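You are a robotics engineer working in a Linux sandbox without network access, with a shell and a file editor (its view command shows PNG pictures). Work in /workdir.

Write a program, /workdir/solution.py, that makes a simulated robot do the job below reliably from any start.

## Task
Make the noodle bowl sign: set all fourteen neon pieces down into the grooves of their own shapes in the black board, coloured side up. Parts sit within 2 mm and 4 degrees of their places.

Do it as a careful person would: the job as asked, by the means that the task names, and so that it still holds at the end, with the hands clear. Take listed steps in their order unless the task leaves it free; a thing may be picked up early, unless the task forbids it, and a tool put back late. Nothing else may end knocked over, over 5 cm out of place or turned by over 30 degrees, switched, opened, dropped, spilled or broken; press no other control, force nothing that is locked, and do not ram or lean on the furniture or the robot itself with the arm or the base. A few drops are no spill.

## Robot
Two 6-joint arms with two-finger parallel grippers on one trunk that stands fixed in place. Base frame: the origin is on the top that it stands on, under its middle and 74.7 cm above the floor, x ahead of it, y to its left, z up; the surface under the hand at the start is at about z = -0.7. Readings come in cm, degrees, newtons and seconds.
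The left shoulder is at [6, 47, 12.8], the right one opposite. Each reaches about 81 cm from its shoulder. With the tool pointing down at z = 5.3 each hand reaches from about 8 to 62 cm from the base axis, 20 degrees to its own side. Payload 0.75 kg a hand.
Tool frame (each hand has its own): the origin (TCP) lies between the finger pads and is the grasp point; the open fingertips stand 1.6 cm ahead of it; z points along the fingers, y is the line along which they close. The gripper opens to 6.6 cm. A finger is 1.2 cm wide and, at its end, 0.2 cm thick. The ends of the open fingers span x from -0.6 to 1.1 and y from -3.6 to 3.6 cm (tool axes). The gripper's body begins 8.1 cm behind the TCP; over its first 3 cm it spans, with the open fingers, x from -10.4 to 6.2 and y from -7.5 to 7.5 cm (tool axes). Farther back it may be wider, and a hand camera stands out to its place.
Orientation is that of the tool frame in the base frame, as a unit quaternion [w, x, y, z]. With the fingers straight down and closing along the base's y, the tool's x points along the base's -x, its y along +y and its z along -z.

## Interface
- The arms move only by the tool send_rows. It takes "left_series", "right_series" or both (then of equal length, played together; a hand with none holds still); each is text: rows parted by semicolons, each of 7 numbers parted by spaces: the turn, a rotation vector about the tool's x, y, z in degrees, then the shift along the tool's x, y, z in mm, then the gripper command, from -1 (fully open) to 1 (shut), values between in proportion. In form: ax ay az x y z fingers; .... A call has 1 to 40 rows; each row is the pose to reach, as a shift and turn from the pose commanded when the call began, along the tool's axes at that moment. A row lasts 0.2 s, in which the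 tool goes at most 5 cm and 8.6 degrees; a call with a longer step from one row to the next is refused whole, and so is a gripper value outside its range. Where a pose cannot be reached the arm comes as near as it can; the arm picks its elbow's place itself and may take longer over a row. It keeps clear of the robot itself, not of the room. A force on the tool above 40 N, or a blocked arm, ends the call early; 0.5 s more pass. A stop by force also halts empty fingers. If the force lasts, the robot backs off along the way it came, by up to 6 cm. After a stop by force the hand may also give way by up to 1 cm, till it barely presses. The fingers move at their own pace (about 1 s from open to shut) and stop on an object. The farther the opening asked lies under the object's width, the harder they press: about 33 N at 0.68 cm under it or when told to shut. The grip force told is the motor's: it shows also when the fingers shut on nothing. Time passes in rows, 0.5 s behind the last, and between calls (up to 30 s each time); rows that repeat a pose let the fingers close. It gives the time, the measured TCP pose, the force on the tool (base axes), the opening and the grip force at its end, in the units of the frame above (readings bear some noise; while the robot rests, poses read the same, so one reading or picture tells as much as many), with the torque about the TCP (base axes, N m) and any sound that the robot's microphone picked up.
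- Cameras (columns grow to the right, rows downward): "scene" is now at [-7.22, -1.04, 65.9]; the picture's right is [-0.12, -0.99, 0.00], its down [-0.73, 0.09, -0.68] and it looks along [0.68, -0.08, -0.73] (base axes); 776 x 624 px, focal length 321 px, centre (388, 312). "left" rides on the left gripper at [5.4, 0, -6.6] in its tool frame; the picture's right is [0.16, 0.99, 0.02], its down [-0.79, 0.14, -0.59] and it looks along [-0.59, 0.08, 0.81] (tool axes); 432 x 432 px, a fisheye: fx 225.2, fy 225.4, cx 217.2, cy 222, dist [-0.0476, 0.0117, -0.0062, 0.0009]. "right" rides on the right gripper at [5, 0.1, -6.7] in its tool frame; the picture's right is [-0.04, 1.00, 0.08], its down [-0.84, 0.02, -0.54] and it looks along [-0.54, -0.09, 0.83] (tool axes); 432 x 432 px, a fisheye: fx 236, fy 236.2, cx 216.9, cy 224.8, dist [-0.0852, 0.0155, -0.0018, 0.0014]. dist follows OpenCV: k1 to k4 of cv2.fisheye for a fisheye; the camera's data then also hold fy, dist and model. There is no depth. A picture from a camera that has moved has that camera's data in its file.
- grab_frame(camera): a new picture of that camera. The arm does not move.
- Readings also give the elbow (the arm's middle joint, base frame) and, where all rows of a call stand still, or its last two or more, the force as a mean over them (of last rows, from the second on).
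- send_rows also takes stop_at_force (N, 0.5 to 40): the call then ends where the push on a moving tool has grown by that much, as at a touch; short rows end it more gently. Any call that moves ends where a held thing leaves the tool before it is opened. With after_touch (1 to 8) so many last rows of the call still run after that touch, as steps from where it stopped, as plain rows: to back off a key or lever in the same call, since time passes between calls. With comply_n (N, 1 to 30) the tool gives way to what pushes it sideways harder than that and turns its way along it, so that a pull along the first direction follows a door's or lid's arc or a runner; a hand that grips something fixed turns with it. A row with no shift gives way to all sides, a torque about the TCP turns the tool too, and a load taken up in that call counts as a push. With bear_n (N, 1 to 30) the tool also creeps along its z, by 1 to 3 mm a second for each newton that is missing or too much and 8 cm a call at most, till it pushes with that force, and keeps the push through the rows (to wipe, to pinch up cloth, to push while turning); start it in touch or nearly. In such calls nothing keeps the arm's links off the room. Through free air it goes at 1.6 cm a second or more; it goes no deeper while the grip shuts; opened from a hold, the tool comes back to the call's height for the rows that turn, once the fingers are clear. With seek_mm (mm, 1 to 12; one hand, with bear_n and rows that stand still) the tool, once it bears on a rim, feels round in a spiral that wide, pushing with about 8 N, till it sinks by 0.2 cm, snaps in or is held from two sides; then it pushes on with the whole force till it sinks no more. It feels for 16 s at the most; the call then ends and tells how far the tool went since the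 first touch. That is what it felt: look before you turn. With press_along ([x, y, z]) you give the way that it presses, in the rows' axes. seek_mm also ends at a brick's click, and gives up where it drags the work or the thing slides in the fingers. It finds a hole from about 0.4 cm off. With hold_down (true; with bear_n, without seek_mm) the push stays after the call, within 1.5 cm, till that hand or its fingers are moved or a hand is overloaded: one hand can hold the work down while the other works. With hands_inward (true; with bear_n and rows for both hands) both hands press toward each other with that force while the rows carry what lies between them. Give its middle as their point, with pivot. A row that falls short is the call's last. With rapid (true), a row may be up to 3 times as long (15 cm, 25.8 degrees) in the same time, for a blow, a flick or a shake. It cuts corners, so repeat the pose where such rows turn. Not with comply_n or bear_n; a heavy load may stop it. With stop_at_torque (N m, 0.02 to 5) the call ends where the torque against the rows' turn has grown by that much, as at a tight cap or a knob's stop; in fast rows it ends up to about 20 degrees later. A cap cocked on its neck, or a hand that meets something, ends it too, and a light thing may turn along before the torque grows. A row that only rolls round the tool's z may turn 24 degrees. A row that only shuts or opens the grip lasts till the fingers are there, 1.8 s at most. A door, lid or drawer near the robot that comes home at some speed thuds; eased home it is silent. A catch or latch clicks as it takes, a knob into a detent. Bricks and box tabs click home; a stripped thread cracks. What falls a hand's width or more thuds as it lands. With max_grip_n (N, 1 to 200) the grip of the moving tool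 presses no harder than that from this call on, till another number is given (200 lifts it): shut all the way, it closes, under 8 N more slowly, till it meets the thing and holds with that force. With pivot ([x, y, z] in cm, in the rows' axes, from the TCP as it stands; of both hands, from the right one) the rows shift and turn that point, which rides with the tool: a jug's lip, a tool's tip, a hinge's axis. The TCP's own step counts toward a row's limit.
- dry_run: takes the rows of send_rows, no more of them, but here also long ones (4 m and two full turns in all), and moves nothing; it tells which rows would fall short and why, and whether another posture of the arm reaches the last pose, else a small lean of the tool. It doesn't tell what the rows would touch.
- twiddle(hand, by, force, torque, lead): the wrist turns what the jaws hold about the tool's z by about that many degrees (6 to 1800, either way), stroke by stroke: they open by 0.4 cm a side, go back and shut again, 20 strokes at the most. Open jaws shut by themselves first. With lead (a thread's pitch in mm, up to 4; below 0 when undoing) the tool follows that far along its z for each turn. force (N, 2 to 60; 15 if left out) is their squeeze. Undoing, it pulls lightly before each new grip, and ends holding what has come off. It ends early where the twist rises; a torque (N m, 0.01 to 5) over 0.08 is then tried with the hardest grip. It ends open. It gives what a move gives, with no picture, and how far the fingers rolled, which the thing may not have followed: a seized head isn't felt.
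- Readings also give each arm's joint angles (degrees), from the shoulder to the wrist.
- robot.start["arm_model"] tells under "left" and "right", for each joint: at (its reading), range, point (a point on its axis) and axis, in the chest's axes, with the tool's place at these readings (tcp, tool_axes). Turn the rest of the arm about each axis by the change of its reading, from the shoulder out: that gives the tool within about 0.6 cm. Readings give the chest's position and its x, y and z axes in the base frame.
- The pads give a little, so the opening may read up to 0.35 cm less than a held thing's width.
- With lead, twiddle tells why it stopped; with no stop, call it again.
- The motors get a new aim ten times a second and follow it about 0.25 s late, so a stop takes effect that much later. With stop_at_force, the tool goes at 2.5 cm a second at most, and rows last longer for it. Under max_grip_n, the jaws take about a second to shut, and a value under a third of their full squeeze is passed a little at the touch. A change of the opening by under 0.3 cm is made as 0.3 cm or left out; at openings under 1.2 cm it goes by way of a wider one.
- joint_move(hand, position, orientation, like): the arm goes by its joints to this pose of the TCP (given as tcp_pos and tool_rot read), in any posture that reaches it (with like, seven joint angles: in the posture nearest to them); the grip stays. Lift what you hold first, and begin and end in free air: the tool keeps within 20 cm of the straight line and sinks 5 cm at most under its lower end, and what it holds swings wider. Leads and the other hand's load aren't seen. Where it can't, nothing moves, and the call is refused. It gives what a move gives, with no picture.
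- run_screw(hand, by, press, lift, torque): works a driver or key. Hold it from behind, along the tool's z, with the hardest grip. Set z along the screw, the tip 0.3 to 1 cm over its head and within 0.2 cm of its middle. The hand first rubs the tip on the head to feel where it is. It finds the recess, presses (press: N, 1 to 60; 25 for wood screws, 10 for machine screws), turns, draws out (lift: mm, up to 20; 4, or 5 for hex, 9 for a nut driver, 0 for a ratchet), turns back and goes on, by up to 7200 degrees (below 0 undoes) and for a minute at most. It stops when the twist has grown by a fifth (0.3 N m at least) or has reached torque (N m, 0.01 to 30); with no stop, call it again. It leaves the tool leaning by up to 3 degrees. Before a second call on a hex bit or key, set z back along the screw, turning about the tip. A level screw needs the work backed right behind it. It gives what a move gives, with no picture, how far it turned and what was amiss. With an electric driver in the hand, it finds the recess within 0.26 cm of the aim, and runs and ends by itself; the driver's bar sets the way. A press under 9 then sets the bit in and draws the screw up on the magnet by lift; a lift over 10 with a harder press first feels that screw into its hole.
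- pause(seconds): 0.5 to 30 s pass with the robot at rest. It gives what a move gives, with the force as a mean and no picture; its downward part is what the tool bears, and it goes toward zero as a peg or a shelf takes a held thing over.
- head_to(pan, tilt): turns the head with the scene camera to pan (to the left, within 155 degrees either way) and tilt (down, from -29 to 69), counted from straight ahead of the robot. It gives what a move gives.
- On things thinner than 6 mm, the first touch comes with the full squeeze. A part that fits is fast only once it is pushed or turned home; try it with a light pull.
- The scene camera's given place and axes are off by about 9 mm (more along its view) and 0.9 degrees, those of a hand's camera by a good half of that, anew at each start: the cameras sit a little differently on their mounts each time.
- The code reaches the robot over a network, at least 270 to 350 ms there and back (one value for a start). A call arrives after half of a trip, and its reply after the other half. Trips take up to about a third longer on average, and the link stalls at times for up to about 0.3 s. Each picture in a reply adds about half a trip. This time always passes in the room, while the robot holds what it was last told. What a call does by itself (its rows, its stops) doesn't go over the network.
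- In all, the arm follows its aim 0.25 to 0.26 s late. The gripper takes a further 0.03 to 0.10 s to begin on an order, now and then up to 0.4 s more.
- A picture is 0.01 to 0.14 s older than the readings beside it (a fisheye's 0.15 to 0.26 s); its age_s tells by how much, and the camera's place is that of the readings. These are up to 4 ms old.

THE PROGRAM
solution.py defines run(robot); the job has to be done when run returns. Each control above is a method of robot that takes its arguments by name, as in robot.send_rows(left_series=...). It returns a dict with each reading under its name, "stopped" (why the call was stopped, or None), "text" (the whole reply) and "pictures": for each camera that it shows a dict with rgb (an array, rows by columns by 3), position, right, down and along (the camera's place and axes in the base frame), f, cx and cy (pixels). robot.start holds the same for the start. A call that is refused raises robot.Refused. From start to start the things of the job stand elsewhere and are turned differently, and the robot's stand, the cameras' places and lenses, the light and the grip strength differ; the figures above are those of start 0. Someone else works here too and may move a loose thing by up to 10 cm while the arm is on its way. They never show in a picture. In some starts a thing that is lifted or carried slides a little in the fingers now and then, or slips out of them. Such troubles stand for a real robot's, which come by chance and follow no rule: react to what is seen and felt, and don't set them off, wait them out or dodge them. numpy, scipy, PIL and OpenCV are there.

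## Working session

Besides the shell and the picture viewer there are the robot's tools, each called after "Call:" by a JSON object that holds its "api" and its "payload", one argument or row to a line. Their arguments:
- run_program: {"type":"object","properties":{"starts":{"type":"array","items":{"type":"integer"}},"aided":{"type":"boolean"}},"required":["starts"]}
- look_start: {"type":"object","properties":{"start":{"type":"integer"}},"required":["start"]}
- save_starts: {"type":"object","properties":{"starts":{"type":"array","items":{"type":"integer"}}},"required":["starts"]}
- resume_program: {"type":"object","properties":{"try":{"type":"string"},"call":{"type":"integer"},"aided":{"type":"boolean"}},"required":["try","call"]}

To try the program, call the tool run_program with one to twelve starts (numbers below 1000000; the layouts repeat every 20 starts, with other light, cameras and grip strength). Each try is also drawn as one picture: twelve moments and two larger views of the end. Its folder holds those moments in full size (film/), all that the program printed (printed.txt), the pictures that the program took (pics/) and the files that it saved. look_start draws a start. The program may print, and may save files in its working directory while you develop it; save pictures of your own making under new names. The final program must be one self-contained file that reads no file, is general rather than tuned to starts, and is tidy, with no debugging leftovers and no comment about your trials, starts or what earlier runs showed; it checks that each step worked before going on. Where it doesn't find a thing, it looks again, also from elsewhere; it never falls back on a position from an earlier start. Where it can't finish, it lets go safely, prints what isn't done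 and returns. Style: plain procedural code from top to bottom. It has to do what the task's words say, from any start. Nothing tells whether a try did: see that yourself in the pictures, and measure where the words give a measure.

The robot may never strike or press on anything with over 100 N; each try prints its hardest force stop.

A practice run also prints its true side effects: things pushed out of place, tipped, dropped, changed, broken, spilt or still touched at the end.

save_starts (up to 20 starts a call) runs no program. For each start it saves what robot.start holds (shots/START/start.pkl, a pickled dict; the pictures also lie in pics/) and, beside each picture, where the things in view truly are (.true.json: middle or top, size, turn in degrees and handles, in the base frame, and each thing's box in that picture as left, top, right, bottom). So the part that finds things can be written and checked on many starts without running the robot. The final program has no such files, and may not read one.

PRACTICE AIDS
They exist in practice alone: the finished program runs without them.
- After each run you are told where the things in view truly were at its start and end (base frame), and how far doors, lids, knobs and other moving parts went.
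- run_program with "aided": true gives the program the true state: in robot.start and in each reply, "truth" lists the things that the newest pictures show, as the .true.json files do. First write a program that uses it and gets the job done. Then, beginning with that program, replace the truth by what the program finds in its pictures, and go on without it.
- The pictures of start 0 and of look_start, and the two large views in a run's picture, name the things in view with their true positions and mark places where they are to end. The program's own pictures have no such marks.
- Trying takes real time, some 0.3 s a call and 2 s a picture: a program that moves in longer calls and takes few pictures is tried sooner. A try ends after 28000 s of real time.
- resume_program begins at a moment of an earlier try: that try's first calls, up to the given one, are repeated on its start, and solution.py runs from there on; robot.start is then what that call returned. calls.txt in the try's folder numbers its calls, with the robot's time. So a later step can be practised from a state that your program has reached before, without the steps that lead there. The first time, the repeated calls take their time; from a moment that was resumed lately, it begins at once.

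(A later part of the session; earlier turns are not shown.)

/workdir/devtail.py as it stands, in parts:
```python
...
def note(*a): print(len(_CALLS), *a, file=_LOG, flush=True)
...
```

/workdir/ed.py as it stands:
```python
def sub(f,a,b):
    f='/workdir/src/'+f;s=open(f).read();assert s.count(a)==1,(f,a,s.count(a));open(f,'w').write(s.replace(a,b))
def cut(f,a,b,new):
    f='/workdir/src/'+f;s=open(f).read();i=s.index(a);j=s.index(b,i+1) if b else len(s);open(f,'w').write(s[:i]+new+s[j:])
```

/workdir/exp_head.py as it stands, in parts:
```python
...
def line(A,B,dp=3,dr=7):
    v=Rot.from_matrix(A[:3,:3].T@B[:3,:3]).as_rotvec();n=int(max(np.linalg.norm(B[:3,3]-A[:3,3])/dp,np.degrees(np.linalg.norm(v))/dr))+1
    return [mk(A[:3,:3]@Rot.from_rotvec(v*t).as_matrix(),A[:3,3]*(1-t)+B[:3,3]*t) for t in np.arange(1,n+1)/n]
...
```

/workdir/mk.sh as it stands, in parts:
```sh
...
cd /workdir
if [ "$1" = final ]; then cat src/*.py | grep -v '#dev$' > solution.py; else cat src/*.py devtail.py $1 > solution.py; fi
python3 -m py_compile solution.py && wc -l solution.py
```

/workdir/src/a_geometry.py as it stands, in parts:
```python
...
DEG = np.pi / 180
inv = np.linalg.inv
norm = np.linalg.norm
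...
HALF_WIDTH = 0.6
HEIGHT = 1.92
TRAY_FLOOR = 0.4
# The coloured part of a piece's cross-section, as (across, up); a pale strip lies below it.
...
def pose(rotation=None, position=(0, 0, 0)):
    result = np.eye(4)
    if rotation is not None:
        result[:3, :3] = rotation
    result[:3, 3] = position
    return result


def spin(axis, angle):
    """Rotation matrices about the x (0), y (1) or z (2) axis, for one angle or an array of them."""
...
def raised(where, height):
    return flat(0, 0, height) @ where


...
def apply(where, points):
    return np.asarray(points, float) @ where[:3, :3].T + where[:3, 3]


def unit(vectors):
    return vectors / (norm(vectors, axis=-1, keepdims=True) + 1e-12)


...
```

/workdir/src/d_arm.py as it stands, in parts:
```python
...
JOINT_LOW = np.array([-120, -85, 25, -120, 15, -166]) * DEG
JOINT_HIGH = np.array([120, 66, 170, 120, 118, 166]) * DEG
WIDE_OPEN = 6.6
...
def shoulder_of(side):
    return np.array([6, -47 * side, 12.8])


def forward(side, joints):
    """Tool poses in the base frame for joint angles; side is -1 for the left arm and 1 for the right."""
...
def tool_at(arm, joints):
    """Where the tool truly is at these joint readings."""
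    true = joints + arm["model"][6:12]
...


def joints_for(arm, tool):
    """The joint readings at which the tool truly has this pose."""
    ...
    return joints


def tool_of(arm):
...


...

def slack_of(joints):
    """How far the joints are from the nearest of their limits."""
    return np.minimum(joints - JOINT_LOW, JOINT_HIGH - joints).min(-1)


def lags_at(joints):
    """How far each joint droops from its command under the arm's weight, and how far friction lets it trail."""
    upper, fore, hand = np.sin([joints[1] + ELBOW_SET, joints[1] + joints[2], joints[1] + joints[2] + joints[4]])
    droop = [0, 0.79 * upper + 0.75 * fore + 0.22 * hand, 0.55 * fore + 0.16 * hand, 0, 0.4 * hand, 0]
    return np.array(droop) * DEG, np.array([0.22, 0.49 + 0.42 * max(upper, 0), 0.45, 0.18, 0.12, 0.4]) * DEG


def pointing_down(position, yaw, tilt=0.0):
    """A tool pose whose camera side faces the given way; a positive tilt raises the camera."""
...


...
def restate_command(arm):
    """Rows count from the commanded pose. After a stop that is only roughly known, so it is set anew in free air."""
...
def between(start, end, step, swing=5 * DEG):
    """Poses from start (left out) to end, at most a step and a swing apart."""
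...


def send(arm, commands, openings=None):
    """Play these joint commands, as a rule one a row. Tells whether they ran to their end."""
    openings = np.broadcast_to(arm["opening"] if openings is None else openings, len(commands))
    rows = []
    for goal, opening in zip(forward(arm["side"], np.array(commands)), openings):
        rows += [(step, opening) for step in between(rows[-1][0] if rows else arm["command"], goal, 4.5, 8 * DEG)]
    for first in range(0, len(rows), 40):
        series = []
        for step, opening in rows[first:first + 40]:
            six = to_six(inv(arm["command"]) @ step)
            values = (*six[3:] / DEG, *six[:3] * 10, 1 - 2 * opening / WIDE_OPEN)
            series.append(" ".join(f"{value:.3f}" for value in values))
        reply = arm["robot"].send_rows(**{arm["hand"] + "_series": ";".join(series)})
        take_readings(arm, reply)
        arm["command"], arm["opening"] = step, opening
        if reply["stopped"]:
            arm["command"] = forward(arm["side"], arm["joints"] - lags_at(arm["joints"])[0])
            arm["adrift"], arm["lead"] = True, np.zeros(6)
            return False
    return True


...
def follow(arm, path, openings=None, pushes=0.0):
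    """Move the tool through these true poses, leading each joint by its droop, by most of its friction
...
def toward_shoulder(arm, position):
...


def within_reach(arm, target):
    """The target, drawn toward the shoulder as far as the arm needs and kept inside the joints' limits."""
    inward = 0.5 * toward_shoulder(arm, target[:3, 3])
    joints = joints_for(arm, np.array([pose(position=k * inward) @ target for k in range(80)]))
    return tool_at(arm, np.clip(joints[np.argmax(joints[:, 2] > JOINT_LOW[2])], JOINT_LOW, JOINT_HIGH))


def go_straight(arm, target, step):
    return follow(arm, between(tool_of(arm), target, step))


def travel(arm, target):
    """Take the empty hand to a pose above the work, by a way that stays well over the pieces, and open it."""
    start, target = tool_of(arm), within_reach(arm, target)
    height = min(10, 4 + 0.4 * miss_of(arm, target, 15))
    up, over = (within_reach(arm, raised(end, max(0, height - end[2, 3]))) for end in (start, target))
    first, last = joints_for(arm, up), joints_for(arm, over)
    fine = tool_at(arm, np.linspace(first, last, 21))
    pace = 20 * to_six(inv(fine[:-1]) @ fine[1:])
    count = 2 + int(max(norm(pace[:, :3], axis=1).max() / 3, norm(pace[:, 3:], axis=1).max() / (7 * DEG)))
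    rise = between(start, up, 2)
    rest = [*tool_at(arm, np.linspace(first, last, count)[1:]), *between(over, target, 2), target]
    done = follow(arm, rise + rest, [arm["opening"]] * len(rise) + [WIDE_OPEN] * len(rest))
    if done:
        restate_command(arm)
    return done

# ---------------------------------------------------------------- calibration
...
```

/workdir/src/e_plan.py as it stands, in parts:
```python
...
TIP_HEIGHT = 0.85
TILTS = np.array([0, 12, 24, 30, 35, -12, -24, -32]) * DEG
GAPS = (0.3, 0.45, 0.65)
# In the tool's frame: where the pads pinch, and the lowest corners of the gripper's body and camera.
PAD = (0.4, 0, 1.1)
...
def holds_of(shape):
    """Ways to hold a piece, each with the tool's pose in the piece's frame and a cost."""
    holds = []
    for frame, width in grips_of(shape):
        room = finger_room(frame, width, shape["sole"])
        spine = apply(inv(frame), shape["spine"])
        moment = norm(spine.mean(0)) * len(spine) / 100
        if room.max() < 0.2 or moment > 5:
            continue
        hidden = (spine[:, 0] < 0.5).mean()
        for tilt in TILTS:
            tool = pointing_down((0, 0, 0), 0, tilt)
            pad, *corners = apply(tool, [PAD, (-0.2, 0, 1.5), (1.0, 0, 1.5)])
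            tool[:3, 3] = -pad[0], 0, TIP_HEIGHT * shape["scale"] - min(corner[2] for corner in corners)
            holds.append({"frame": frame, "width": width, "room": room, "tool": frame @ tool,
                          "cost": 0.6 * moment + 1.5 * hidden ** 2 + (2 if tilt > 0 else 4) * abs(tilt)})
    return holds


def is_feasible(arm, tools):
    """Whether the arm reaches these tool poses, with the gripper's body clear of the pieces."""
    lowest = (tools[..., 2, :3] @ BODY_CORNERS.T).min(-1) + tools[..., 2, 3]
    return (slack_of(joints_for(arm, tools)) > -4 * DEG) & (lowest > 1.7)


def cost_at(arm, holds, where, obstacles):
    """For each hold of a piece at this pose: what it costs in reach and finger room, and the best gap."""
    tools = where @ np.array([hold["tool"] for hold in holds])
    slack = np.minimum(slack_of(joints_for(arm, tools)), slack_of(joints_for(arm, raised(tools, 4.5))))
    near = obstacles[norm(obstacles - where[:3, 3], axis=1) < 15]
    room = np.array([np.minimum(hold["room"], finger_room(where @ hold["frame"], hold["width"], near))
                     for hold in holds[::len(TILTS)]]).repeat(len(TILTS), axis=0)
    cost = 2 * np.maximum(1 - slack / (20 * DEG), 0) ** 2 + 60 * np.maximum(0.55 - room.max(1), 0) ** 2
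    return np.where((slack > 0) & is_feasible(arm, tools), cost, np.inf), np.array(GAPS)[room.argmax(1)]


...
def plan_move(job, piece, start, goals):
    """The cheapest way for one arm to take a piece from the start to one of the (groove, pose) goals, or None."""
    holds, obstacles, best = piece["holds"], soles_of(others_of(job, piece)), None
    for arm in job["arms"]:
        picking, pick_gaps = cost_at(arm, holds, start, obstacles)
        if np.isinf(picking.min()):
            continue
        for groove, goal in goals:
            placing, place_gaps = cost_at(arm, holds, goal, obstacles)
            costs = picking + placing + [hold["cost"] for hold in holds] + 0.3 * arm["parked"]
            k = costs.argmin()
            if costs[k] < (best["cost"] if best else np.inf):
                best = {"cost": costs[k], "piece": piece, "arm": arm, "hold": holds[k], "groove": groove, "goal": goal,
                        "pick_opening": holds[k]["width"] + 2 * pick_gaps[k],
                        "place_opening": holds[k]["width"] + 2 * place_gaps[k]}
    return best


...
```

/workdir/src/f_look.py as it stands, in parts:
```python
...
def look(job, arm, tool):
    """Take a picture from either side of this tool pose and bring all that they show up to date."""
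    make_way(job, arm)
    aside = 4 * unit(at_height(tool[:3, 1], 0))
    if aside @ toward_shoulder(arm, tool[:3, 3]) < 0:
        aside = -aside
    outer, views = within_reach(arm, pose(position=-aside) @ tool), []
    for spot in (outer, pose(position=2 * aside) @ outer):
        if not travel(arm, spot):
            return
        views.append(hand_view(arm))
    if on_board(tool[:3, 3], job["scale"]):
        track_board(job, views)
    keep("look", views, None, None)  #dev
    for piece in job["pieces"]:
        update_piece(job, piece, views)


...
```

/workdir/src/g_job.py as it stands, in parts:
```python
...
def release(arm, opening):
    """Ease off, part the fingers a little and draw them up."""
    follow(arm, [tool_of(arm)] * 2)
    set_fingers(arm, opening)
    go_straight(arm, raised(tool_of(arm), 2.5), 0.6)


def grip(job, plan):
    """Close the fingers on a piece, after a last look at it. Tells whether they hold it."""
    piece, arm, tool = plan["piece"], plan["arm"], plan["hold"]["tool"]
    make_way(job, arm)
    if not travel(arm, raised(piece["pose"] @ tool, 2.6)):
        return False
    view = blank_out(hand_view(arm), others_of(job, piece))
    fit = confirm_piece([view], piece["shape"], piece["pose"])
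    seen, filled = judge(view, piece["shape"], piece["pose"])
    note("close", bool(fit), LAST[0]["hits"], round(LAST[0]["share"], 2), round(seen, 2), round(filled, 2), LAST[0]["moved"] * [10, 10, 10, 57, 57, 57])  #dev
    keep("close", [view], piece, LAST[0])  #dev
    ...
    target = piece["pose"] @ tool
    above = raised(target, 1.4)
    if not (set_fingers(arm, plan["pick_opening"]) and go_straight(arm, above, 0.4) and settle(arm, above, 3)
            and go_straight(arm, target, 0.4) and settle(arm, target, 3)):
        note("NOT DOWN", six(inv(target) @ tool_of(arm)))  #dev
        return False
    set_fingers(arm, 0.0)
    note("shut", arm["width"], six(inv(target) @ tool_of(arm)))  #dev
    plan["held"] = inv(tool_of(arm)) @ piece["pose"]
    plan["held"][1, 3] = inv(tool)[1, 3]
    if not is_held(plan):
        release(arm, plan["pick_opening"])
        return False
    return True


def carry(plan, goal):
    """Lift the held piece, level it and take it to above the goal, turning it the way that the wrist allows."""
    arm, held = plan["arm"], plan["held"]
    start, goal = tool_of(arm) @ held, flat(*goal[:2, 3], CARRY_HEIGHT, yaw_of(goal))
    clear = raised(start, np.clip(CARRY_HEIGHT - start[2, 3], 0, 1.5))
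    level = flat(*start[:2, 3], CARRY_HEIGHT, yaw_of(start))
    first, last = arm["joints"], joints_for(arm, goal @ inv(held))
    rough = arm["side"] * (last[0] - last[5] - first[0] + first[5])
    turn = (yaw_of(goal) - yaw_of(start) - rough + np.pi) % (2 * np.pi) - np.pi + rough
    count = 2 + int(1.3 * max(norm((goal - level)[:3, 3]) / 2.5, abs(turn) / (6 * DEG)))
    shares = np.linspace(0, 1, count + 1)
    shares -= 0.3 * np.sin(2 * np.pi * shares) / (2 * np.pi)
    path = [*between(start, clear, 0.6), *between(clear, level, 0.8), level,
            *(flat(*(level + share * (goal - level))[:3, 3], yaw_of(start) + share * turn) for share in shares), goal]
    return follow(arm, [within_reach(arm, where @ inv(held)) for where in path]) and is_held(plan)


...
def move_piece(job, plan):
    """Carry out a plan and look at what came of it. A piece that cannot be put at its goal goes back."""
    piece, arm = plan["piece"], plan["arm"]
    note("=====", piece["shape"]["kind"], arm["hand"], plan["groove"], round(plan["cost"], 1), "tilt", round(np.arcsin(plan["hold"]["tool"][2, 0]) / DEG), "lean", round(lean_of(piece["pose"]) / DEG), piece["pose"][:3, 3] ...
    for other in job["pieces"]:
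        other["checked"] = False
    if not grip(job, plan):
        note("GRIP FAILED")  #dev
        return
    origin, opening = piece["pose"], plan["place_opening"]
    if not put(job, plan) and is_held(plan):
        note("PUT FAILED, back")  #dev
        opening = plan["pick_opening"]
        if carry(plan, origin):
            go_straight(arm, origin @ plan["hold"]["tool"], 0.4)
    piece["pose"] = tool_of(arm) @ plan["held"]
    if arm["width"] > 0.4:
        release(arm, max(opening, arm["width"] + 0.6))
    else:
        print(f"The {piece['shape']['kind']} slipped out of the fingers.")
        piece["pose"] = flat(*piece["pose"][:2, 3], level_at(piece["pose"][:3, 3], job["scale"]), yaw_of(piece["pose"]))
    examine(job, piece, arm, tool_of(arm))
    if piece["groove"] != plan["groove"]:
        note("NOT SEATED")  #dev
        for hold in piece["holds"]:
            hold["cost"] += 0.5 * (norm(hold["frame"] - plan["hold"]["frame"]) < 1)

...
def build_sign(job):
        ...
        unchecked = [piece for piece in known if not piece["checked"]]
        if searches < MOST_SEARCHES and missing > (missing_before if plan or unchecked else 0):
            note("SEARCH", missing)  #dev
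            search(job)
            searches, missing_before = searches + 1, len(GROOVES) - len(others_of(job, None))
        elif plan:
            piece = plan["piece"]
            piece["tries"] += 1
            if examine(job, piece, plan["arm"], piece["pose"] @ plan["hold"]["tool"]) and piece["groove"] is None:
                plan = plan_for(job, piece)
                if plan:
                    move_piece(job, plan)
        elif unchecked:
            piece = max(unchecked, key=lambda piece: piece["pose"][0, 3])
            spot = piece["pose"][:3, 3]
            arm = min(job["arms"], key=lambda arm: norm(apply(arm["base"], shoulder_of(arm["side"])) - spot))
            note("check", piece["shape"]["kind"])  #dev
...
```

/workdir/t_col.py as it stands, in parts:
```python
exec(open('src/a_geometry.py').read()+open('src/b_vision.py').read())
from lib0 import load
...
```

```bash
cd /workdir && python3 - <<'EOF'
from ed import *
cut('d_arm.py','def slack_of','def lags_at','''def room_of(joints):
    """How much nearer the gripper could come to the arm's own base; it gets nearer if it leans away from it."""
    tool = forward(1, joints)
    outward = tool[..., :2, 3] - shoulder_of(1)[:2]
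    lean = (tool[..., :2, 2] * unit(outward)).sum(-1)
    return norm(outward, axis=-1) - 18.8 - np.maximum(7 * lean, 18 * lean)


def slack_of(joints):
    """How far the arm is from the nearest of its limits, as an angle."""
    return np.minimum(np.minimum(joints - JOINT_LOW, JOINT_HIGH - joints).min(-1), 8 * DEG * room_of(joints))


''')
sub('d_arm.py','if reply["stopped"]:','if reply["stopped"] or "out of reach" in reply["text"]:')
cut('d_arm.py','def within_reach','def go_straight','''def within_reach(arm, target):
    """The target, moved toward or away from the shoulder as far as the arm needs, and kept inside its limits."""
    inward = 0.25 * toward_shoulder(arm, target[:3, 3])
    choices = np.tile(target, (200, 1, 1))
    choices[:, :3, 3] += np.outer(sorted(range(-80, 120), key=abs), inward)
    joints = joints_for(arm, choices)
    nearest = np.argmax((joints[:, 2] > JOINT_LOW[2]) & (room_of(joints) > 0))
    return tool_at(arm, np.clip(joints[nearest], JOINT_LOW, JOINT_HIGH))


''')
sub('d_arm.py','''    done = follow(arm, rise + rest, [arm["opening"]] * len(rise) + [WIDE_OPEN] * len(rest))
    if done:
        restate_command(arm)
    return done
''','''    return fly(arm, rise + rest, [arm["opening"]] * len(rise) + [WIDE_OPEN] * len(rest))
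''')
sub('d_arm.py','''def travel(''','''def fly(arm, path, openings=None):
    """Follow a path that ends in free air, as nearly as the arm can."""
    done = follow(arm, [within_reach(arm, tool) for tool in path], openings)
    if done:
        restate_command(arm)
    return done


def travel(''')
sub('g_job.py','follow(arm, [within_reach(arm, where @ inv(held)) for where in path])','fly(arm, path @ inv(held))')
sub('g_job.py','''    go_straight(arm, raised(tool_of(arm), 2.5), 0.6)''','''    fly(arm, between(tool_of(arm), raised(tool_of(arm), 2.5), 0.6))''')
sub('e_plan.py','''TILTS = np.array([0, 12, 24, 30, 35, -12, -24, -32]) * DEG
''','''# The hand's (tilt along the piece, roll across it) as it comes to grip; shutting jaws roll the piece into line.
LEANS = np.array([(0, 0), (12, 0), (24, 0), (30, 0), (35, 0), (-12, 0), (-24, 0), (-32, 0), (0, 18), (0, -18)]) * DEG
''')
cut('e_plan.py','        for tilt in TILTS:','def is_feasible','''        for tilt, roll in LEANS:
            tool = pointing_down((0, 0, 0), 0, tilt)
            pad, *corners = apply(tool, [PAD, (-0.2, 0, 1.5), (1.0, 0, 1.5)])
            tool[:3, 3] = -pad[0], 0, TIP_HEIGHT * shape["scale"] - min(corner[2] for corner in corners)
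            cost = 0.6 * moment + 1.5 * hidden ** 2 + (2 if tilt > 0 else 4) * abs(tilt) + 7 * abs(roll)
            holds.append({"frame": frame, "width": width, "room": room, "cost": cost, "holding": frame @ tool,
                          "taking": frame @ tool @ pose(spin(0, roll), PAD) @ inv(pose(position=PAD))})
    return holds


''')
sub('e_plan.py','def cost_at(arm, holds, where, obstacles):','def cost_at(arm, holds, stage, where, obstacles):')
sub('e_plan.py','[hold["tool"] for hold in holds]','[hold[stage] for hold in holds]')
sub('e_plan.py','holds[::len(TILTS)]]).repeat(len(TILTS), axis=0)','holds[::len(LEANS)]]).repeat(len(LEANS), axis=0)')
sub('e_plan.py','cost_at(arm, holds, start, obstacles)','cost_at(arm, holds, "taking", start, obstacles)')
sub('e_plan.py','cost_at(arm, holds, goal, obstacles)','cost_at(arm, holds, "holding", goal, obstacles)')
sub('g_job.py','''piece, arm, tool = plan["piece"], plan["arm"], plan["hold"]["tool"]''','''piece, arm, tool = plan["piece"], plan["arm"], plan["hold"]["taking"]''')
sub('g_job.py','''    plan["held"] = inv(tool_of(arm)) @ piece["pose"]
    plan["held"][1, 3] = inv(tool)[1, 3]
''','''    plan["held"] = pose(position=(inv(tool_of(arm)) @ target)[:3, 3] * [1, 0, 1]) @ inv(plan["hold"]["holding"])
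''')
sub('g_job.py','origin @ plan["hold"]["tool"]','origin @ plan["hold"]["taking"]')
sub('g_job.py','piece["pose"] @ plan["hold"]["tool"]','piece["pose"] @ plan["hold"]["taking"]')
sub('g_job.py','np.arcsin(plan["hold"]["tool"][2, 0]) / DEG)','np.arcsin(plan["hold"]["taking"][2, 0]) / DEG), round(np.arcsin(plan["hold"]["taking"][2, 1]) / DEG)')
sub('f_look.py','''    outer, views = within_reach(arm, pose(position=-aside) @ tool), []
    for spot in (outer, pose(position=2 * aside) @ outer):
''','''    outer = within_reach(arm, pose(position=-aside) @ tool)
    inner, views = within_reach(arm, pose(position=2 * aside) @ outer), []
    for spot in (pose(position=-2 * aside) @ inner, inner):
''')
sub('a_geometry.py','HEIGHT = 1.92\n','')
s=open('devtail.py').read().replace("            return r\n","            if 'out of reach' in r.get('text', ''): note('STOPPED short', r['text'].split('as the arm can:')[1][:90])\n            return r\n");open('devtail.py','w').write(s)
EOF
./mk.sh; grep -B7 -E 'NOT SEATED' runs/009_start5/notes.txt runs/009_start6/notes.txt | cut -d/ -f2- | sed 's/notes.txt.//' | cut -c1-120 | grep -v -E 'held|WIGGLE'
```

```text
1439 solution.py
009_start5/161 track 416 0.99 [-0.4  0.3  0.2  0.0  0.0  0.0]
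009_start5/163 track 294 1.0 [ 0.2 -0.2  0.5  0.0  0.0  0.0]
009_start5/167 press [-1.0  0.2 -5.6 -0.0 -0.2 -0.2]
009_start5/174 track 1289 1.0 [-0.1 -0.0  0.1 -0.0  0.0 -0.1]
009_start5/174   off chopstick 4 [1.0 1.8 3.6] 2
009_start5/174 NOT SEATED
--
009_start5/279 track 176 0.97 [ 0.1 -0.2  0.4 -0.0 -0.0  0.0]
009_start5/283 press [ 0.1 -0.5 -4.3  0.1  0.0  0.0]
009_start5/290 track 856 0.99 [ 0.1 -0.0  0.1  0.0 -0.0 -0.2]
009_start5/290 UNCONFIRMED steam wave None [1.0 1.0] [0.6 1.0] 1.0
009_start5/294 track 1337 1.0 [ 0.4  0.0 -0.1  0.0 -0.1  0.0]
009_start5/294   off steam wave 7 [0.4 2.6 5.9] 4
009_start5/294 NOT SEATED
--
009_start5/406 press [-1.0 -0.2 -5.1  0.1 -0.2 -0.2]
009_start5/413 track 1544 0.99 [-0.4 -0.0  0.4  0.0  0.1 -0.0]
009_start5/413   off bowl arc 0 [0.9 1.1 3.9] 1
009_start5/413   off zigzag 6 [0.6 0.5 3.2] 7
009_start5/413   off steam wave 7 [0.7 2.1 4.0] 2
009_start5/413   off steam wave 8 [0.8 1.5 3.0] 2
009_start5/413   off steam wave 9 [1.2 1.6 2.8] 2
009_start5/413 NOT SEATED
--
009_start5/501 press [ 1.2  1.0 -5.3  0.0  0.1  0.1]
009_start5/508 track 1575 0.98 [-0.4  0.1  1.2  0.3  0.2  0.4]
009_start5/508   off long bar 3 [ 0.9 -0.3  1.0] 19
009_start5/508   off bowl arc 0 [ 0.8 -0.8  1.7] 1
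009_start5/508   off letter H 11 [1.1 2.1 2.7] 0
009_start5/508   off zigzag 6 [ 1.2 -1.6 -0.4] 1
009_start5/508   off accent hook 13 [0.2 1.1 2.0] 3
009_start5/508 NOT SEATED
--
009_start5/540 UNCONFIRMED foot bar None [1.0 1.0] [1.0 1.0] 0.92
009_start5/544 track 1304 0.98 [0.4 0.0 0.4 0.0 0.2 0.0]
009_start5/544 UNCONFIRMED long bar 3 [1.0 1.0] [1.0 1.0] 0.97
009_start5/544   off bowl arc 0 [ 0.7 -0.5  1.3] 1
009_start5/544   off letter H 11 [2.2 1.7 3.9] 2
009_start5/544   off foot bar 2 [3.2 7.0 8.0] 1
009_start5/544   off accent hook 13 [0.3 1.0 1.9] 2
009_start5/544 NOT SEATED
--
009_start6/188   off zigzag 6 [ 1.2 -0.3  0.5] 2
009_start6/192 track 2155 0.99 [-0.3  0.2  0.1  0.0  0.1  0.0]
009_start6/192   off bowl arc 0 [0.9 0.2 1.2] 0
009_start6/192   off zigzag 6 [1.0 0.2 2.9] 9
009_start6/192   off foot bar 2 [ 0.7 -0.3  3.1] 7
009_start6/192   off accent hook 13 [0.9 0.4 1.4] 3
009_start6/192 LOST steam wave
009_start6/192 NOT SEATED
--
009_start6/405   off letter H 11 [0.9 0.4 1.4] 1
009_start6/405   off chopstick 5 [0.8 0.4 0.7] 5
009_start6/405   off chopstick 4 [0.6 0.2 0.2] 8
009_start6/405   off steam wave 7 [ 2.3 -1.3 -0.9] 1
009_start6/405   off steam wave 9 [ 0.6 -0.4  0.2] 1
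009_start6/405   off steam wave 8 [ 1.3 -1.7 -0.1] 1
009_start6/405   off accent hook 13 [ 1.2 -0.0  1.1] 3
009_start6/405 NOT SEATED
```

```bash
cd /workdir && cat mk.sh && wc -l src/*.py && cat src/a_geometry.py src/b_vision.py
```

```text
#!/bin/bash
cd /workdir
if [ "$1" = final ]; then cat src/*.py | grep -v '#dev$' > solution.py; else cat src/*.py devtail.py $1 > solution.py; fi
python3 -m py_compile solution.py && wc -l solution.py
  227 src/a_geometry.py
  218 src/b_vision.py
  129 src/c_pieces.py
  280 src/d_arm.py
  141 src/e_plan.py
  199 src/f_look.py
  202 src/g_job.py
 1396 total
"""Set the fourteen neon pieces of the noodle bowl sign into their grooves.

Lengths are in cm and angles in radians. Unless told otherwise, poses are 4x4 matrices in the board's frame:
its origin is the middle of the board's top and z points up. The grooves serve as the pattern on which the
arms and cameras are calibrated, so that every later reading and picture can be given in that frame.
"""
import cv2
import numpy as np
from scipy.optimize import least_squares
from scipy.spatial import cKDTree
from scipy.spatial.transform import Rotation

DEG = np.pi / 180
inv = np.linalg.inv
norm = np.linalg.norm

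# ---------------------------------------------------------------- the sign's design, at scale 1

BOARD_HALF = np.array([19.0, 16.0])
BOARD_THICKNESS = 1.2
GROOVE_DEPTH = 0.6
GROOVE_PLAY = 0.06
HALF_WIDTH = 0.6
TRAY_FLOOR = 0.4
# The coloured part of a piece's cross-section, as (across, up); a pale strip lies below it.
PROFILE = np.array([(0.6, 0.52), (0.6, 1.41), (0.53, 1.63), (0.3, 1.85), (0.0, 1.92),
                    (-0.3, 1.85), (-0.53, 1.63), (-0.6, 1.41), (-0.6, 0.52)])


def oval(a, b, degrees, middle=(0, 0)):
    return [(middle[0] + a * np.cos(d * DEG), middle[1] + b * np.sin(d * DEG)) for d in degrees]


def bar(length):
    return [[(-length / 2, 0), (length / 2, 0)]]


# kind: (colour, whether a half turn leaves it the same, centre lines)
KINDS = {
    "bowl arc": ("red", False, [oval(9.2, 7.5, np.linspace(184, 356, 9), (0, 5))]),
    "rim bar": ("red", True, bar(20)),
    "foot bar": ("red", True, bar(7.5)),
    "long bar": ("green", True, bar(27)),
    "chopstick": ("yellow", True, bar(12.5)),
    "zigzag": ("blue", False, [[(-4.4, 0.5), (-2.2, -0.5), (0, 0.5), (2.2, -0.5), (4.4, 0.5)]]),
    "steam wave": ("white", True, [[(0, -3.4), (-0.693, -2.267), (-0.693, -1.133),
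                                    (0.693, 1.133), (0.693, 2.267), (0, 3.4)]]),
    "letter P": ("pink", False, [[(-1.5, -4.3), (-1.5, 2.9)],
                                 [(-1.5, 2.3)] + oval(1.7, 1.7, (90, 45, 0, -45, -90), (1, 0.6)) + [(-1.5, -1.1)]]),
    "letter H": ("pink", True, [[(-2, -3.6), (-2, 3.6)], [(2, -3.6), (2, 3.6)], [(-2, 0), (2, 0)]]),
    "letter O": ("pink", False, [oval(2.2, 2.9, range(0, 361, 36)), [(1.9, 1.6), (3.4, 2.1), (3.8, 3.6)]]),
    "accent hook": ("orange", False, [[(-1.4, 0.4), (-0.3, 1.0), (0.7, 0.4), (0.6, -0.6), (-0.3, -1.5)]]),
}
# (kind, x, y, turn in degrees) of each groove
GROOVES = [
    ("bowl arc", -7, -8.1, 0), ("rim bar", -7, -0.6, 0), ("foot bar", -7, -13.8, 0), ("long bar", 8, 0, 90),
    ("chopstick", -1.6, 8.6, 68), ("chopstick", 1.8, 7.8, 63), ("zigzag", -7, -5, 0),
    ("steam wave", -15.5, 7.5, 0), ("steam wave", -11.5, 9.8, 0), ("steam wave", -7.5, 7.5, 0),
    ("letter P", 13.5, 11.5, 0), ("letter H", 13.9, 1.8, 0), ("letter O", 13.7, -11.2, 0),
    ("accent hook", 13.6, -4.8, 0),
]

# ---------------------------------------------------------------- poses


def pose(rotation=None, position=(0, 0, 0)):
    result = np.eye(4)
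    if rotation is not None:
        result[:3, :3] = rotation
    result[:3, 3] = position
    return result


def spin(axis, angle):
    """Rotation matrices about the x (0), y (1) or z (2) axis, for one angle or an array of them."""
    angle = np.asarray(angle, float)
    i, j = (axis + 1) % 3, (axis + 2) % 3
    result = np.zeros(angle.shape + (3, 3))
    result[..., axis, axis] = 1
    result[..., i, i] = result[..., j, j] = np.cos(angle)
    result[..., j, i] = np.sin(angle)
    result[..., i, j] = -np.sin(angle)
    return result


def flat(x, y, z, yaw=0.0):
    return pose(spin(2, yaw), (x, y, z))


def yaw_of(where):
    return np.arctan2(where[1, 0], where[0, 0])


def lean_of(where):
    return np.arccos(np.clip(where[2, 2], -1, 1))


def raised(where, height):
    return flat(0, 0, height) @ where


def from_six(six):
    return pose(Rotation.from_rotvec(six[3:]).as_matrix(), six[:3])


def to_six(where):
    return np.concatenate([where[..., :3, 3], Rotation.from_matrix(where[..., :3, :3]).as_rotvec()], -1)


def apply(where, points):
    return np.asarray(points, float) @ where[:3, :3].T + where[:3, 3]


def unit(vectors):
    return vectors / (norm(vectors, axis=-1, keepdims=True) + 1e-12)


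def at_height(points, z):
    points = np.asarray(points, float)
    return np.concatenate([points[..., :2], np.broadcast_to(z, points.shape[:-1])[..., None]], -1)

# ---------------------------------------------------------------- models of the pieces and the board


def mitre(line):
    """A centre line's nodes, its segments' directions, the sideways offset per unit width at each node,
    and whether it is a closed ring."""
    nodes = at_height(line, 0)
    closed = norm(nodes[0] - nodes[-1]) < 1e-6
    along = unit(np.diff(nodes, axis=0))
    left = np.cross([0, 0, 1], along)
    before = np.vstack([left[-1 if closed else 0], left])
    after = np.vstack([left, left[0 if closed else -1]])
    return nodes, along, (before + after) / (1 + (before * after).sum(1))[:, None], closed


def spread(a, b, step, margin=0.0):
    """Points about a step apart between a and b, keeping a margin from both."""
    length = norm(b - a)
    margin = min(margin, length / 2)
    count = max(1, round((length - 2 * margin) / step))
    return a + np.outer(margin + (np.arange(count) + 0.5) / count * (length - 2 * margin), (b - a) / length)


def split_blocks(rings):
    """Short convex blocks that fill the space between successive cross-sections."""
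    blocks = []
    for a, b in zip(rings, rings[1:]):
        cuts = np.linspace(a, b, 2 + int(norm(b[0] - a[0]) / 1.5))
        blocks += [np.vstack(pair) for pair in zip(cuts, cuts[1:])]
    return blocks


def build_shape(kind, scale):
    """Samples of a piece: its edges with the normals of both faces, its blocks, spine and sole."""
    colour, half_turn, lines = KINDS[kind]
    edges, blocks, spine, sole = [], [], [], []
    slope, count = np.roll(PROFILE, -1, axis=0) - PROFILE, len(PROFILE)
    for line in lines:
        nodes, along, offset, closed = mitre(line)
        rings = at_height(nodes[:, None] + offset[:, None] * PROFILE[None, :, :1], PROFILE[:, 1])
        faces = unit(at_height(np.cross([0, 0, 1], along)[:, None] * slope[None, :, 1:], -slope[:, 0]))
        bands = [faces[-1] if closed else np.tile(-along[0], (count, 1)), *faces, np.tile(along[-1], (count, 1))]
        for k in range(count):
            for i in range(len(along)):
                for point in spread(rings[i, k], rings[i + 1, k], 0.22, 0.04):
                    edges.append((point * scale, along[i], faces[i, k - 1], faces[i, k]))
            for i in range(len(nodes) - closed):
                a, b = rings[i, k], rings[i, (k + 1) % count]
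                for point in spread(a, b, 0.14, 0.03):
                    edges.append((point * scale, unit(b - a), bands[i][k], bands[i + 1][k]))
        blocks += split_blocks(rings)
        for i in range(len(along)):
            spine += list(spread(nodes[i], nodes[i + 1], 0.25))
            corners = at_height([rings[i, 0], rings[i + 1, 0], rings[i + 1, -1], rings[i, -1]], 0)
            for a, b in zip(corners, np.roll(corners, -1, axis=0)):
                sole += [a, *spread(a, b, 0.3)]
    edges, sole = np.array(edges), np.array(sole) * scale
    if colour == "white":  # its shaded foot cannot be told from its shadow
        edges = edges[edges[:, 0, 2] > 1.2 * scale]
    return {"kind": kind, "colour": colour, "half_turn": half_turn, "scale": scale, "edges": edges,
            "blocks": np.array(blocks) * scale, "spine": np.array(spine) * scale, "sole": sole,
            "radius": norm(sole, axis=1).max(), "straight": sum(map(len, lines)) == 2}


def within(quads, points):
    """Which points lie in any of these anticlockwise quadrilaterals."""
    result = np.zeros(len(points), bool)
    for quad in quads:
        side = np.roll(quad, -1, axis=0) - quad
        to = points[:, None, :2] - quad[:, :2]
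        result |= (side[:, 0] * to[..., 1] - side[:, 1] * to[..., 0] >= -1e-9).all(1)
    return result


def build_board(scale):
    """Samples (point, direction) of the grooves' walls and the board's rim, each with its dark side to the right."""
    quads, edges, owners = [], [], []
    for index, (kind, x, y, turn) in enumerate(GROOVES):
        for line in KINDS[kind][2]:
            nodes, along, offset, closed = mitre(apply(flat(x, y, 0, turn * DEG), at_height(line, 0)))
            if not closed:
                nodes[0] -= GROOVE_PLAY * along[0]
                nodes[-1] += GROOVE_PLAY * along[-1]
            left, right = (nodes + side * (HALF_WIDTH + GROOVE_PLAY) * offset for side in (1, -1))
            for i in range(len(along)):
                quads.append([right[i], right[i + 1], left[i + 1], left[i]])
                for a, b in zip(quads[-1], np.roll(quads[-1], -1, axis=0)):
                    edges += [(point, unit(b - a)) for point in spread(a, b, 0.3, 0.1)]
        owners += [index] * (len(edges) - len(owners))
    corners = at_height(BOARD_HALF * [(-1, 1), (1, 1), (1, -1), (-1, -1)], 0)
    for a, b in zip(corners, np.roll(corners, -1, axis=0)):
        edges += [(point, unit(b - a)) for point in spread(a, b, 0.8, 0.5)]
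    owners += [-1] * (len(edges) - len(owners))
    quads, edges = np.array(quads), np.array(edges)
    beyond = edges[:, 0] + 0.05 * np.cross(edges[:, 1], [0, 0, 1])
    real = ~within(quads, beyond + 0.12 * edges[:, 1]) & ~within(quads, beyond - 0.12 * edges[:, 1])
    blocks = [block for quad in quads for block in split_blocks([quad[[0, 3]], quad[[1, 2]]])]
    return {"scale": scale, "quads": quads * scale, "blocks": np.array(blocks) * scale,
            "points": edges[real, 0] * scale, "along": edges[real, 1], "owner": np.array(owners)[real]}


def seat_of(index, scale):
    """The pose of a piece that lies in this groove."""
    _, x, y, turn = GROOVES[index]
    return flat(x * scale, y * scale, -GROOVE_DEPTH * scale, turn * DEG)

# ---------------------------------------------------------------- pictures


def make_view(picture):
    """A picture made ready for measuring; "told" is the camera's pose as the robot gives it."""
    axes = np.array([picture["right"], picture["down"], picture["along"]], float).T
    told = pose(Rotation.from_matrix(axes).as_matrix(), picture["position"])
    rgb = cv2.GaussianBlur(np.asarray(picture["rgb"], np.float32), (0, 0), 0.7)
    free = np.zeros(rgb.shape[:2], np.uint8)
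    free[3:-3, 3:-3] = 1
    if picture.get("dist") is not None:
        rows, columns = np.indices(free.shape)
        free[np.hypot(columns - picture["cx"], rows - picture["cy"]) > 0.512 * len(free)] = 0
    return {"rgb": rgb, "grey": rgb.mean(2), "free": free, "told": told, "pose": told, "dist": picture.get("dist"),
            "focal": np.array([picture["f"], picture.get("fy", picture["f"])]),
            "centre": np.array([picture["cx"], picture["cy"]]), "maps": {}}


def project(view, points):
    """Pixels of points given in the camera's own frame."""
    across, depth = points[..., :2], points[..., 2:]
    if view["dist"] is None:
        return view["centre"] + view["focal"] * across / np.maximum(depth, 1.0)
    radius = norm(across, axis=-1, keepdims=True) + 1e-9
    angle = np.arctan2(radius, depth)
    square = np.minimum(angle, 1.3) ** 2
    k1, k2, k3, k4 = view["dist"]
    bent = angle * (1 + square * (k1 + square * (k2 + square * (k3 + square * k4))))
    return view["centre"] + view["focal"] * across / radius * bent


def pixels_of(view, points):
    return project(view, apply(inv(view["pose"]), points))


def sample(image, pixels, how=cv2.INTER_LINEAR):
    """The image's values at an array of pixels; zero outside the image."""
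    grid = np.asarray(pixels, np.float32)
    if grid.size == 0:
        return np.zeros(grid.shape[:-1] + image.shape[2:], image.dtype)
    values = cv2.remap(image, grid.reshape(len(grid), -1, 2), None, how)
    return values.reshape(grid.shape[:-1] + image.shape[2:])


def is_set(mask, pixels):
    return sample(mask, pixels, cv2.INTER_NEAREST) > 0


def fill_hulls(size, groups):
    mask = np.zeros(size, np.uint8)
    for group in np.round(np.clip(groups, -5000, 5000) * 8).astype(np.int32):
        cv2.fillConvexPoly(mask, cv2.convexHull(group), 1, shift=3)
    return mask


def grow(mask, pixels):
    return cv2.dilate(mask, cv2.getStructuringElement(cv2.MORPH_ELLIPSE, (2 * pixels + 1, 2 * pixels + 1)))


def silhouette(view, blocks, where):
    return fill_hulls(view["free"].shape, pixels_of(view, apply(where, blocks)))


def without(view, things, margin=3):
    """The same view with these (blocks, pose) pairs blanked out."""
    hidden = np.zeros_like(view["free"])
    for blocks, where in things:
        hidden |= silhouette(view, blocks, where)
    return dict(view, free=view["free"] & (1 - grow(hidden, margin)))


def plan_pixels(view, low, high, z, step):
    """The pixel of each cell of a level grid; x runs along its columns and y along its rows."""
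    grid = np.stack(np.meshgrid(np.arange(low[0], high[0], step), np.arange(low[1], high[1], step)), -1)
    return pixels_of(view, at_height(grid, z))

# ---------------------------------------------------------------- fitting outlines to pictures


def project_edges(view, where, points, along, outward):
    """Pixels and outward picture normals of edge samples, and how far they move along those normals
    per cm of the samples' own movement."""
    to_camera = inv(view["pose"]) @ where
    local = apply(to_camera, points)
    pixels = project(view, local)
    slopes = np.stack([project(view, local + 0.01 * axis) - pixels for axis in to_camera[:3, :3].T], -1) / 0.01
    normals = unit(np.einsum("nij,nj->ni", slopes, along)[:, ::-1] * [1, -1])
    gain = np.einsum("ni,nij->nj", normals, slopes)
    sign = np.sign((gain * outward).sum(1))[:, None]
    return pixels, normals * sign, gain * sign


def cross_cuts(image, pixels, normals, reach):
    """The image along each normal in half-pixel steps, to 2.5 pixels beyond the reach."""
    steps = np.arange(-reach - 2.5, reach + 2.6, 0.5)
    return sample(image, pixels[:, None] + normals[:, None] * steps[:, None], cv2.INTER_CUBIC)


def locate_steps(slope, merit, reach, least):
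    """Offset of the most telling peak of the slope in each cut; NaN where none reaches the least merit."""
    steps = np.arange(-reach, reach + 0.1, 0.5)
    before, here, after = slope[:, :-2], slope[:, 1:-1], slope[:, 2:]
    merit = merit[:, 1:-1] * ((here >= before) & (here >= after))
    best = np.arange(len(slope)), (merit * (1 - 0.6 * (steps / reach) ** 2)).argmax(1)
    bend = np.minimum(before[best] - 2 * here[best] + after[best], -1e-6)
    return np.where(merit[best] > least, steps[best[1]] + 0.25 * (before[best] - after[best]) / bend, np.nan)


def fit_pose(start, measure, sigma, reaches, pivot=(0, 0, 0)):
    """Move a model from its start pose till its edges lie on those that measure(pose, reach) lists.

    sigma is the expected shift and turn about the pivot, in the model's own axes."""
    where, about = start, pose(position=pivot)
    prior = np.diag(1 / np.square(sigma))
    for reach in reaches:
        points, gain, offsets = (np.concatenate(part) for part in zip(*measure(where, reach)))
        seen = np.isfinite(offsets)
        rows, found = np.hstack([gain, np.cross(points - pivot, gain)])[seen], offsets[seen]
        so_far = to_six(inv(start @ about) @ where @ about)
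        step = np.zeros(6)
        for width in np.linspace(0.6, 0.2, 4) * reach:
            weights = 1 / (1 + ((found - rows @ step) / width) ** 2) ** 2 / (0.5 * reach) ** 2
            certainty = (rows.T * weights) @ rows
            step = np.linalg.solve(certainty + prior, rows.T @ (weights * found) - prior @ so_far)
        where = where @ about @ from_six(step) @ inv(about)
    hits = int((abs(found - rows @ step) < 0.4 * reach).sum())
    return {"pose": where, "count": len(offsets), "hits": hits, "share": hits / max(len(offsets), 1),
            "doubt": np.sqrt(np.diag(inv(certainty + prior))), "moved": so_far + step,  #dev
            "certainty": certainty}

# ---------------------------------------------------------------- the board in pictures


def visible_board_edges(board, camera):
    """The borders of the pale groove floors from this camera position: a near wall's top or a far wall's foot."""
    points, along, rim = board["points"], board["along"], board["owner"] < 0
    outward = np.cross(along, [0, 0, 1])
    depth = GROOVE_DEPTH * board["scale"]
    far = ((camera - points) * outward).sum(1) < 0
    shift = (camera - points) * depth / camera[2] * np.where(far, 1, -1)[:, None]
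    seen = np.where(rim, ~far, within(board["quads"], points - 0.35 * outward + shift))
    return at_height(points, -depth * far)[seen], along[seen], outward[seen]


def measure_board(view, edges, where, reach):
    points, along, outward = edges
    pixels, normals, gain = project_edges(view, where, points, along, outward)
    usable = is_set(view["free"], pixels) & ((gain * outward).sum(1) > (2 if view["dist"] is None else 4))
    cuts = cross_cuts(view["grey"], pixels[usable], normals[usable], reach)
    drop = cuts[:, 3:-5] - cuts[:, 5:-3]
    return points[usable], gain[usable], locate_steps(drop, drop, reach, 3.5)


def fit_camera(view, board, sigma, reaches):
    """The fit of the board's edges in a view, with the camera pose that it implies."""
    edges = visible_board_edges(board, view["pose"][:3, 3])
    fit = fit_pose(np.eye(4), lambda where, reach: [measure_board(view, edges, where, reach)],
                   np.repeat(sigma, 3), reaches, view["pose"][:3, 3])
    fit["camera"] = inv(fit["pose"]) @ view["pose"]
    return fit


def match_board(view, low, high, yaws, scales):
    """Where the groove pattern best matches the view, laid out flat at z = 0: (score, pose, scale), best first."""
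    step = 0.4
    pixels = plan_pixels(view, low, high, -0.3, step)
    pale = np.log(sample(view["rgb"].min(2), pixels) + 25)
    ridges = np.minimum(cv2.morphologyEx(pale, cv2.MORPH_TOPHAT, np.ones((7, 7), np.uint8)), 0.5)
    ridges = cv2.GaussianBlur(ridges * is_set(view["free"], pixels), (0, 0), 1.0)
    quads, half, matches = build_board(1.0)["quads"], 66, []
    for scale in scales:
        for yaw in yaws:
            drawn = apply(flat(0, 0, 0, yaw), quads * scale)[..., :2] / step + half
            pattern = fill_hulls((2 * half + 1, 2 * half + 1), drawn).astype(np.float32)
            pattern -= cv2.GaussianBlur(pattern, (0, 0), 4)
            _, score, _, cell = cv2.minMaxLoc(cv2.matchTemplate(ridges, pattern / norm(pattern), cv2.TM_CCORR))
            matches.append((score, flat(*(low + (np.array(cell) + half) * step), 0, yaw), scale))
    return sorted(matches, key=lambda match: -match[0])


def settle_camera(view, board, camera):
    """The fit of a camera from a rough pose, or None if the board's edges do not bear it out."""
    wide = (5, 4, 3) if view["dist"] is None else (14, 14, 12, 10, 8, 6)
    for reaches in (wide, wide[-2:] + (3, 2, 2)):
        fit = fit_camera(dict(view, pose=camera), board, (3, 8 * DEG), reaches)
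        camera = fit["camera"]
    return fit if fit["hits"] > 150 and fit["share"] > 0.6 else None


def find_board(view):
    """The scene camera's fit over the board, at scale 1, or None."""
    matches = match_board(view, np.array([-5, -55]), (90, 55), np.arange(0, 360, 4) * DEG, (0.92, 1.0, 1.08))
    for _, where, scale in matches[:4]:
        camera = inv(where) @ view["told"]
        fit = settle_camera(view, build_board(1.0), pose(camera[:3, :3], camera[:3, 3] / scale))
        if fit:
            return fit
    return None


def find_hand_camera(view, board):
    """The fit of a hand camera whose pose may be many degrees off, or None."""
    fit = settle_camera(view, board, view["pose"])
    leans = sorted(((a, b) for a in (0, -5, 5) for b in (0, -5, 5)), key=norm)
    while not fit and leans:
        lean = Rotation.from_rotvec([*leans.pop(0), 0], degrees=True).as_matrix()
        camera = pose(lean @ view["pose"][:3, :3], view["pose"][:3, 3])
        matches = match_board(dict(view, pose=camera), np.array([-33, -33]), (33, 33),
                              np.arange(-10, 11, 2.5) * DEG, [board["scale"]])
        fit = settle_camera(view, board, inv(matches[0][1]) @ camera)
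    return fit


def groove_colour(view, board):
    """The colour of the grey groove floors, which gives a camera's colour cast."""
    pixels = pixels_of(view, at_height(board["blocks"].mean(1), -0.3))
    return np.median(sample(view["rgb"], pixels[is_set(view["free"], pixels)]), axis=0)
```

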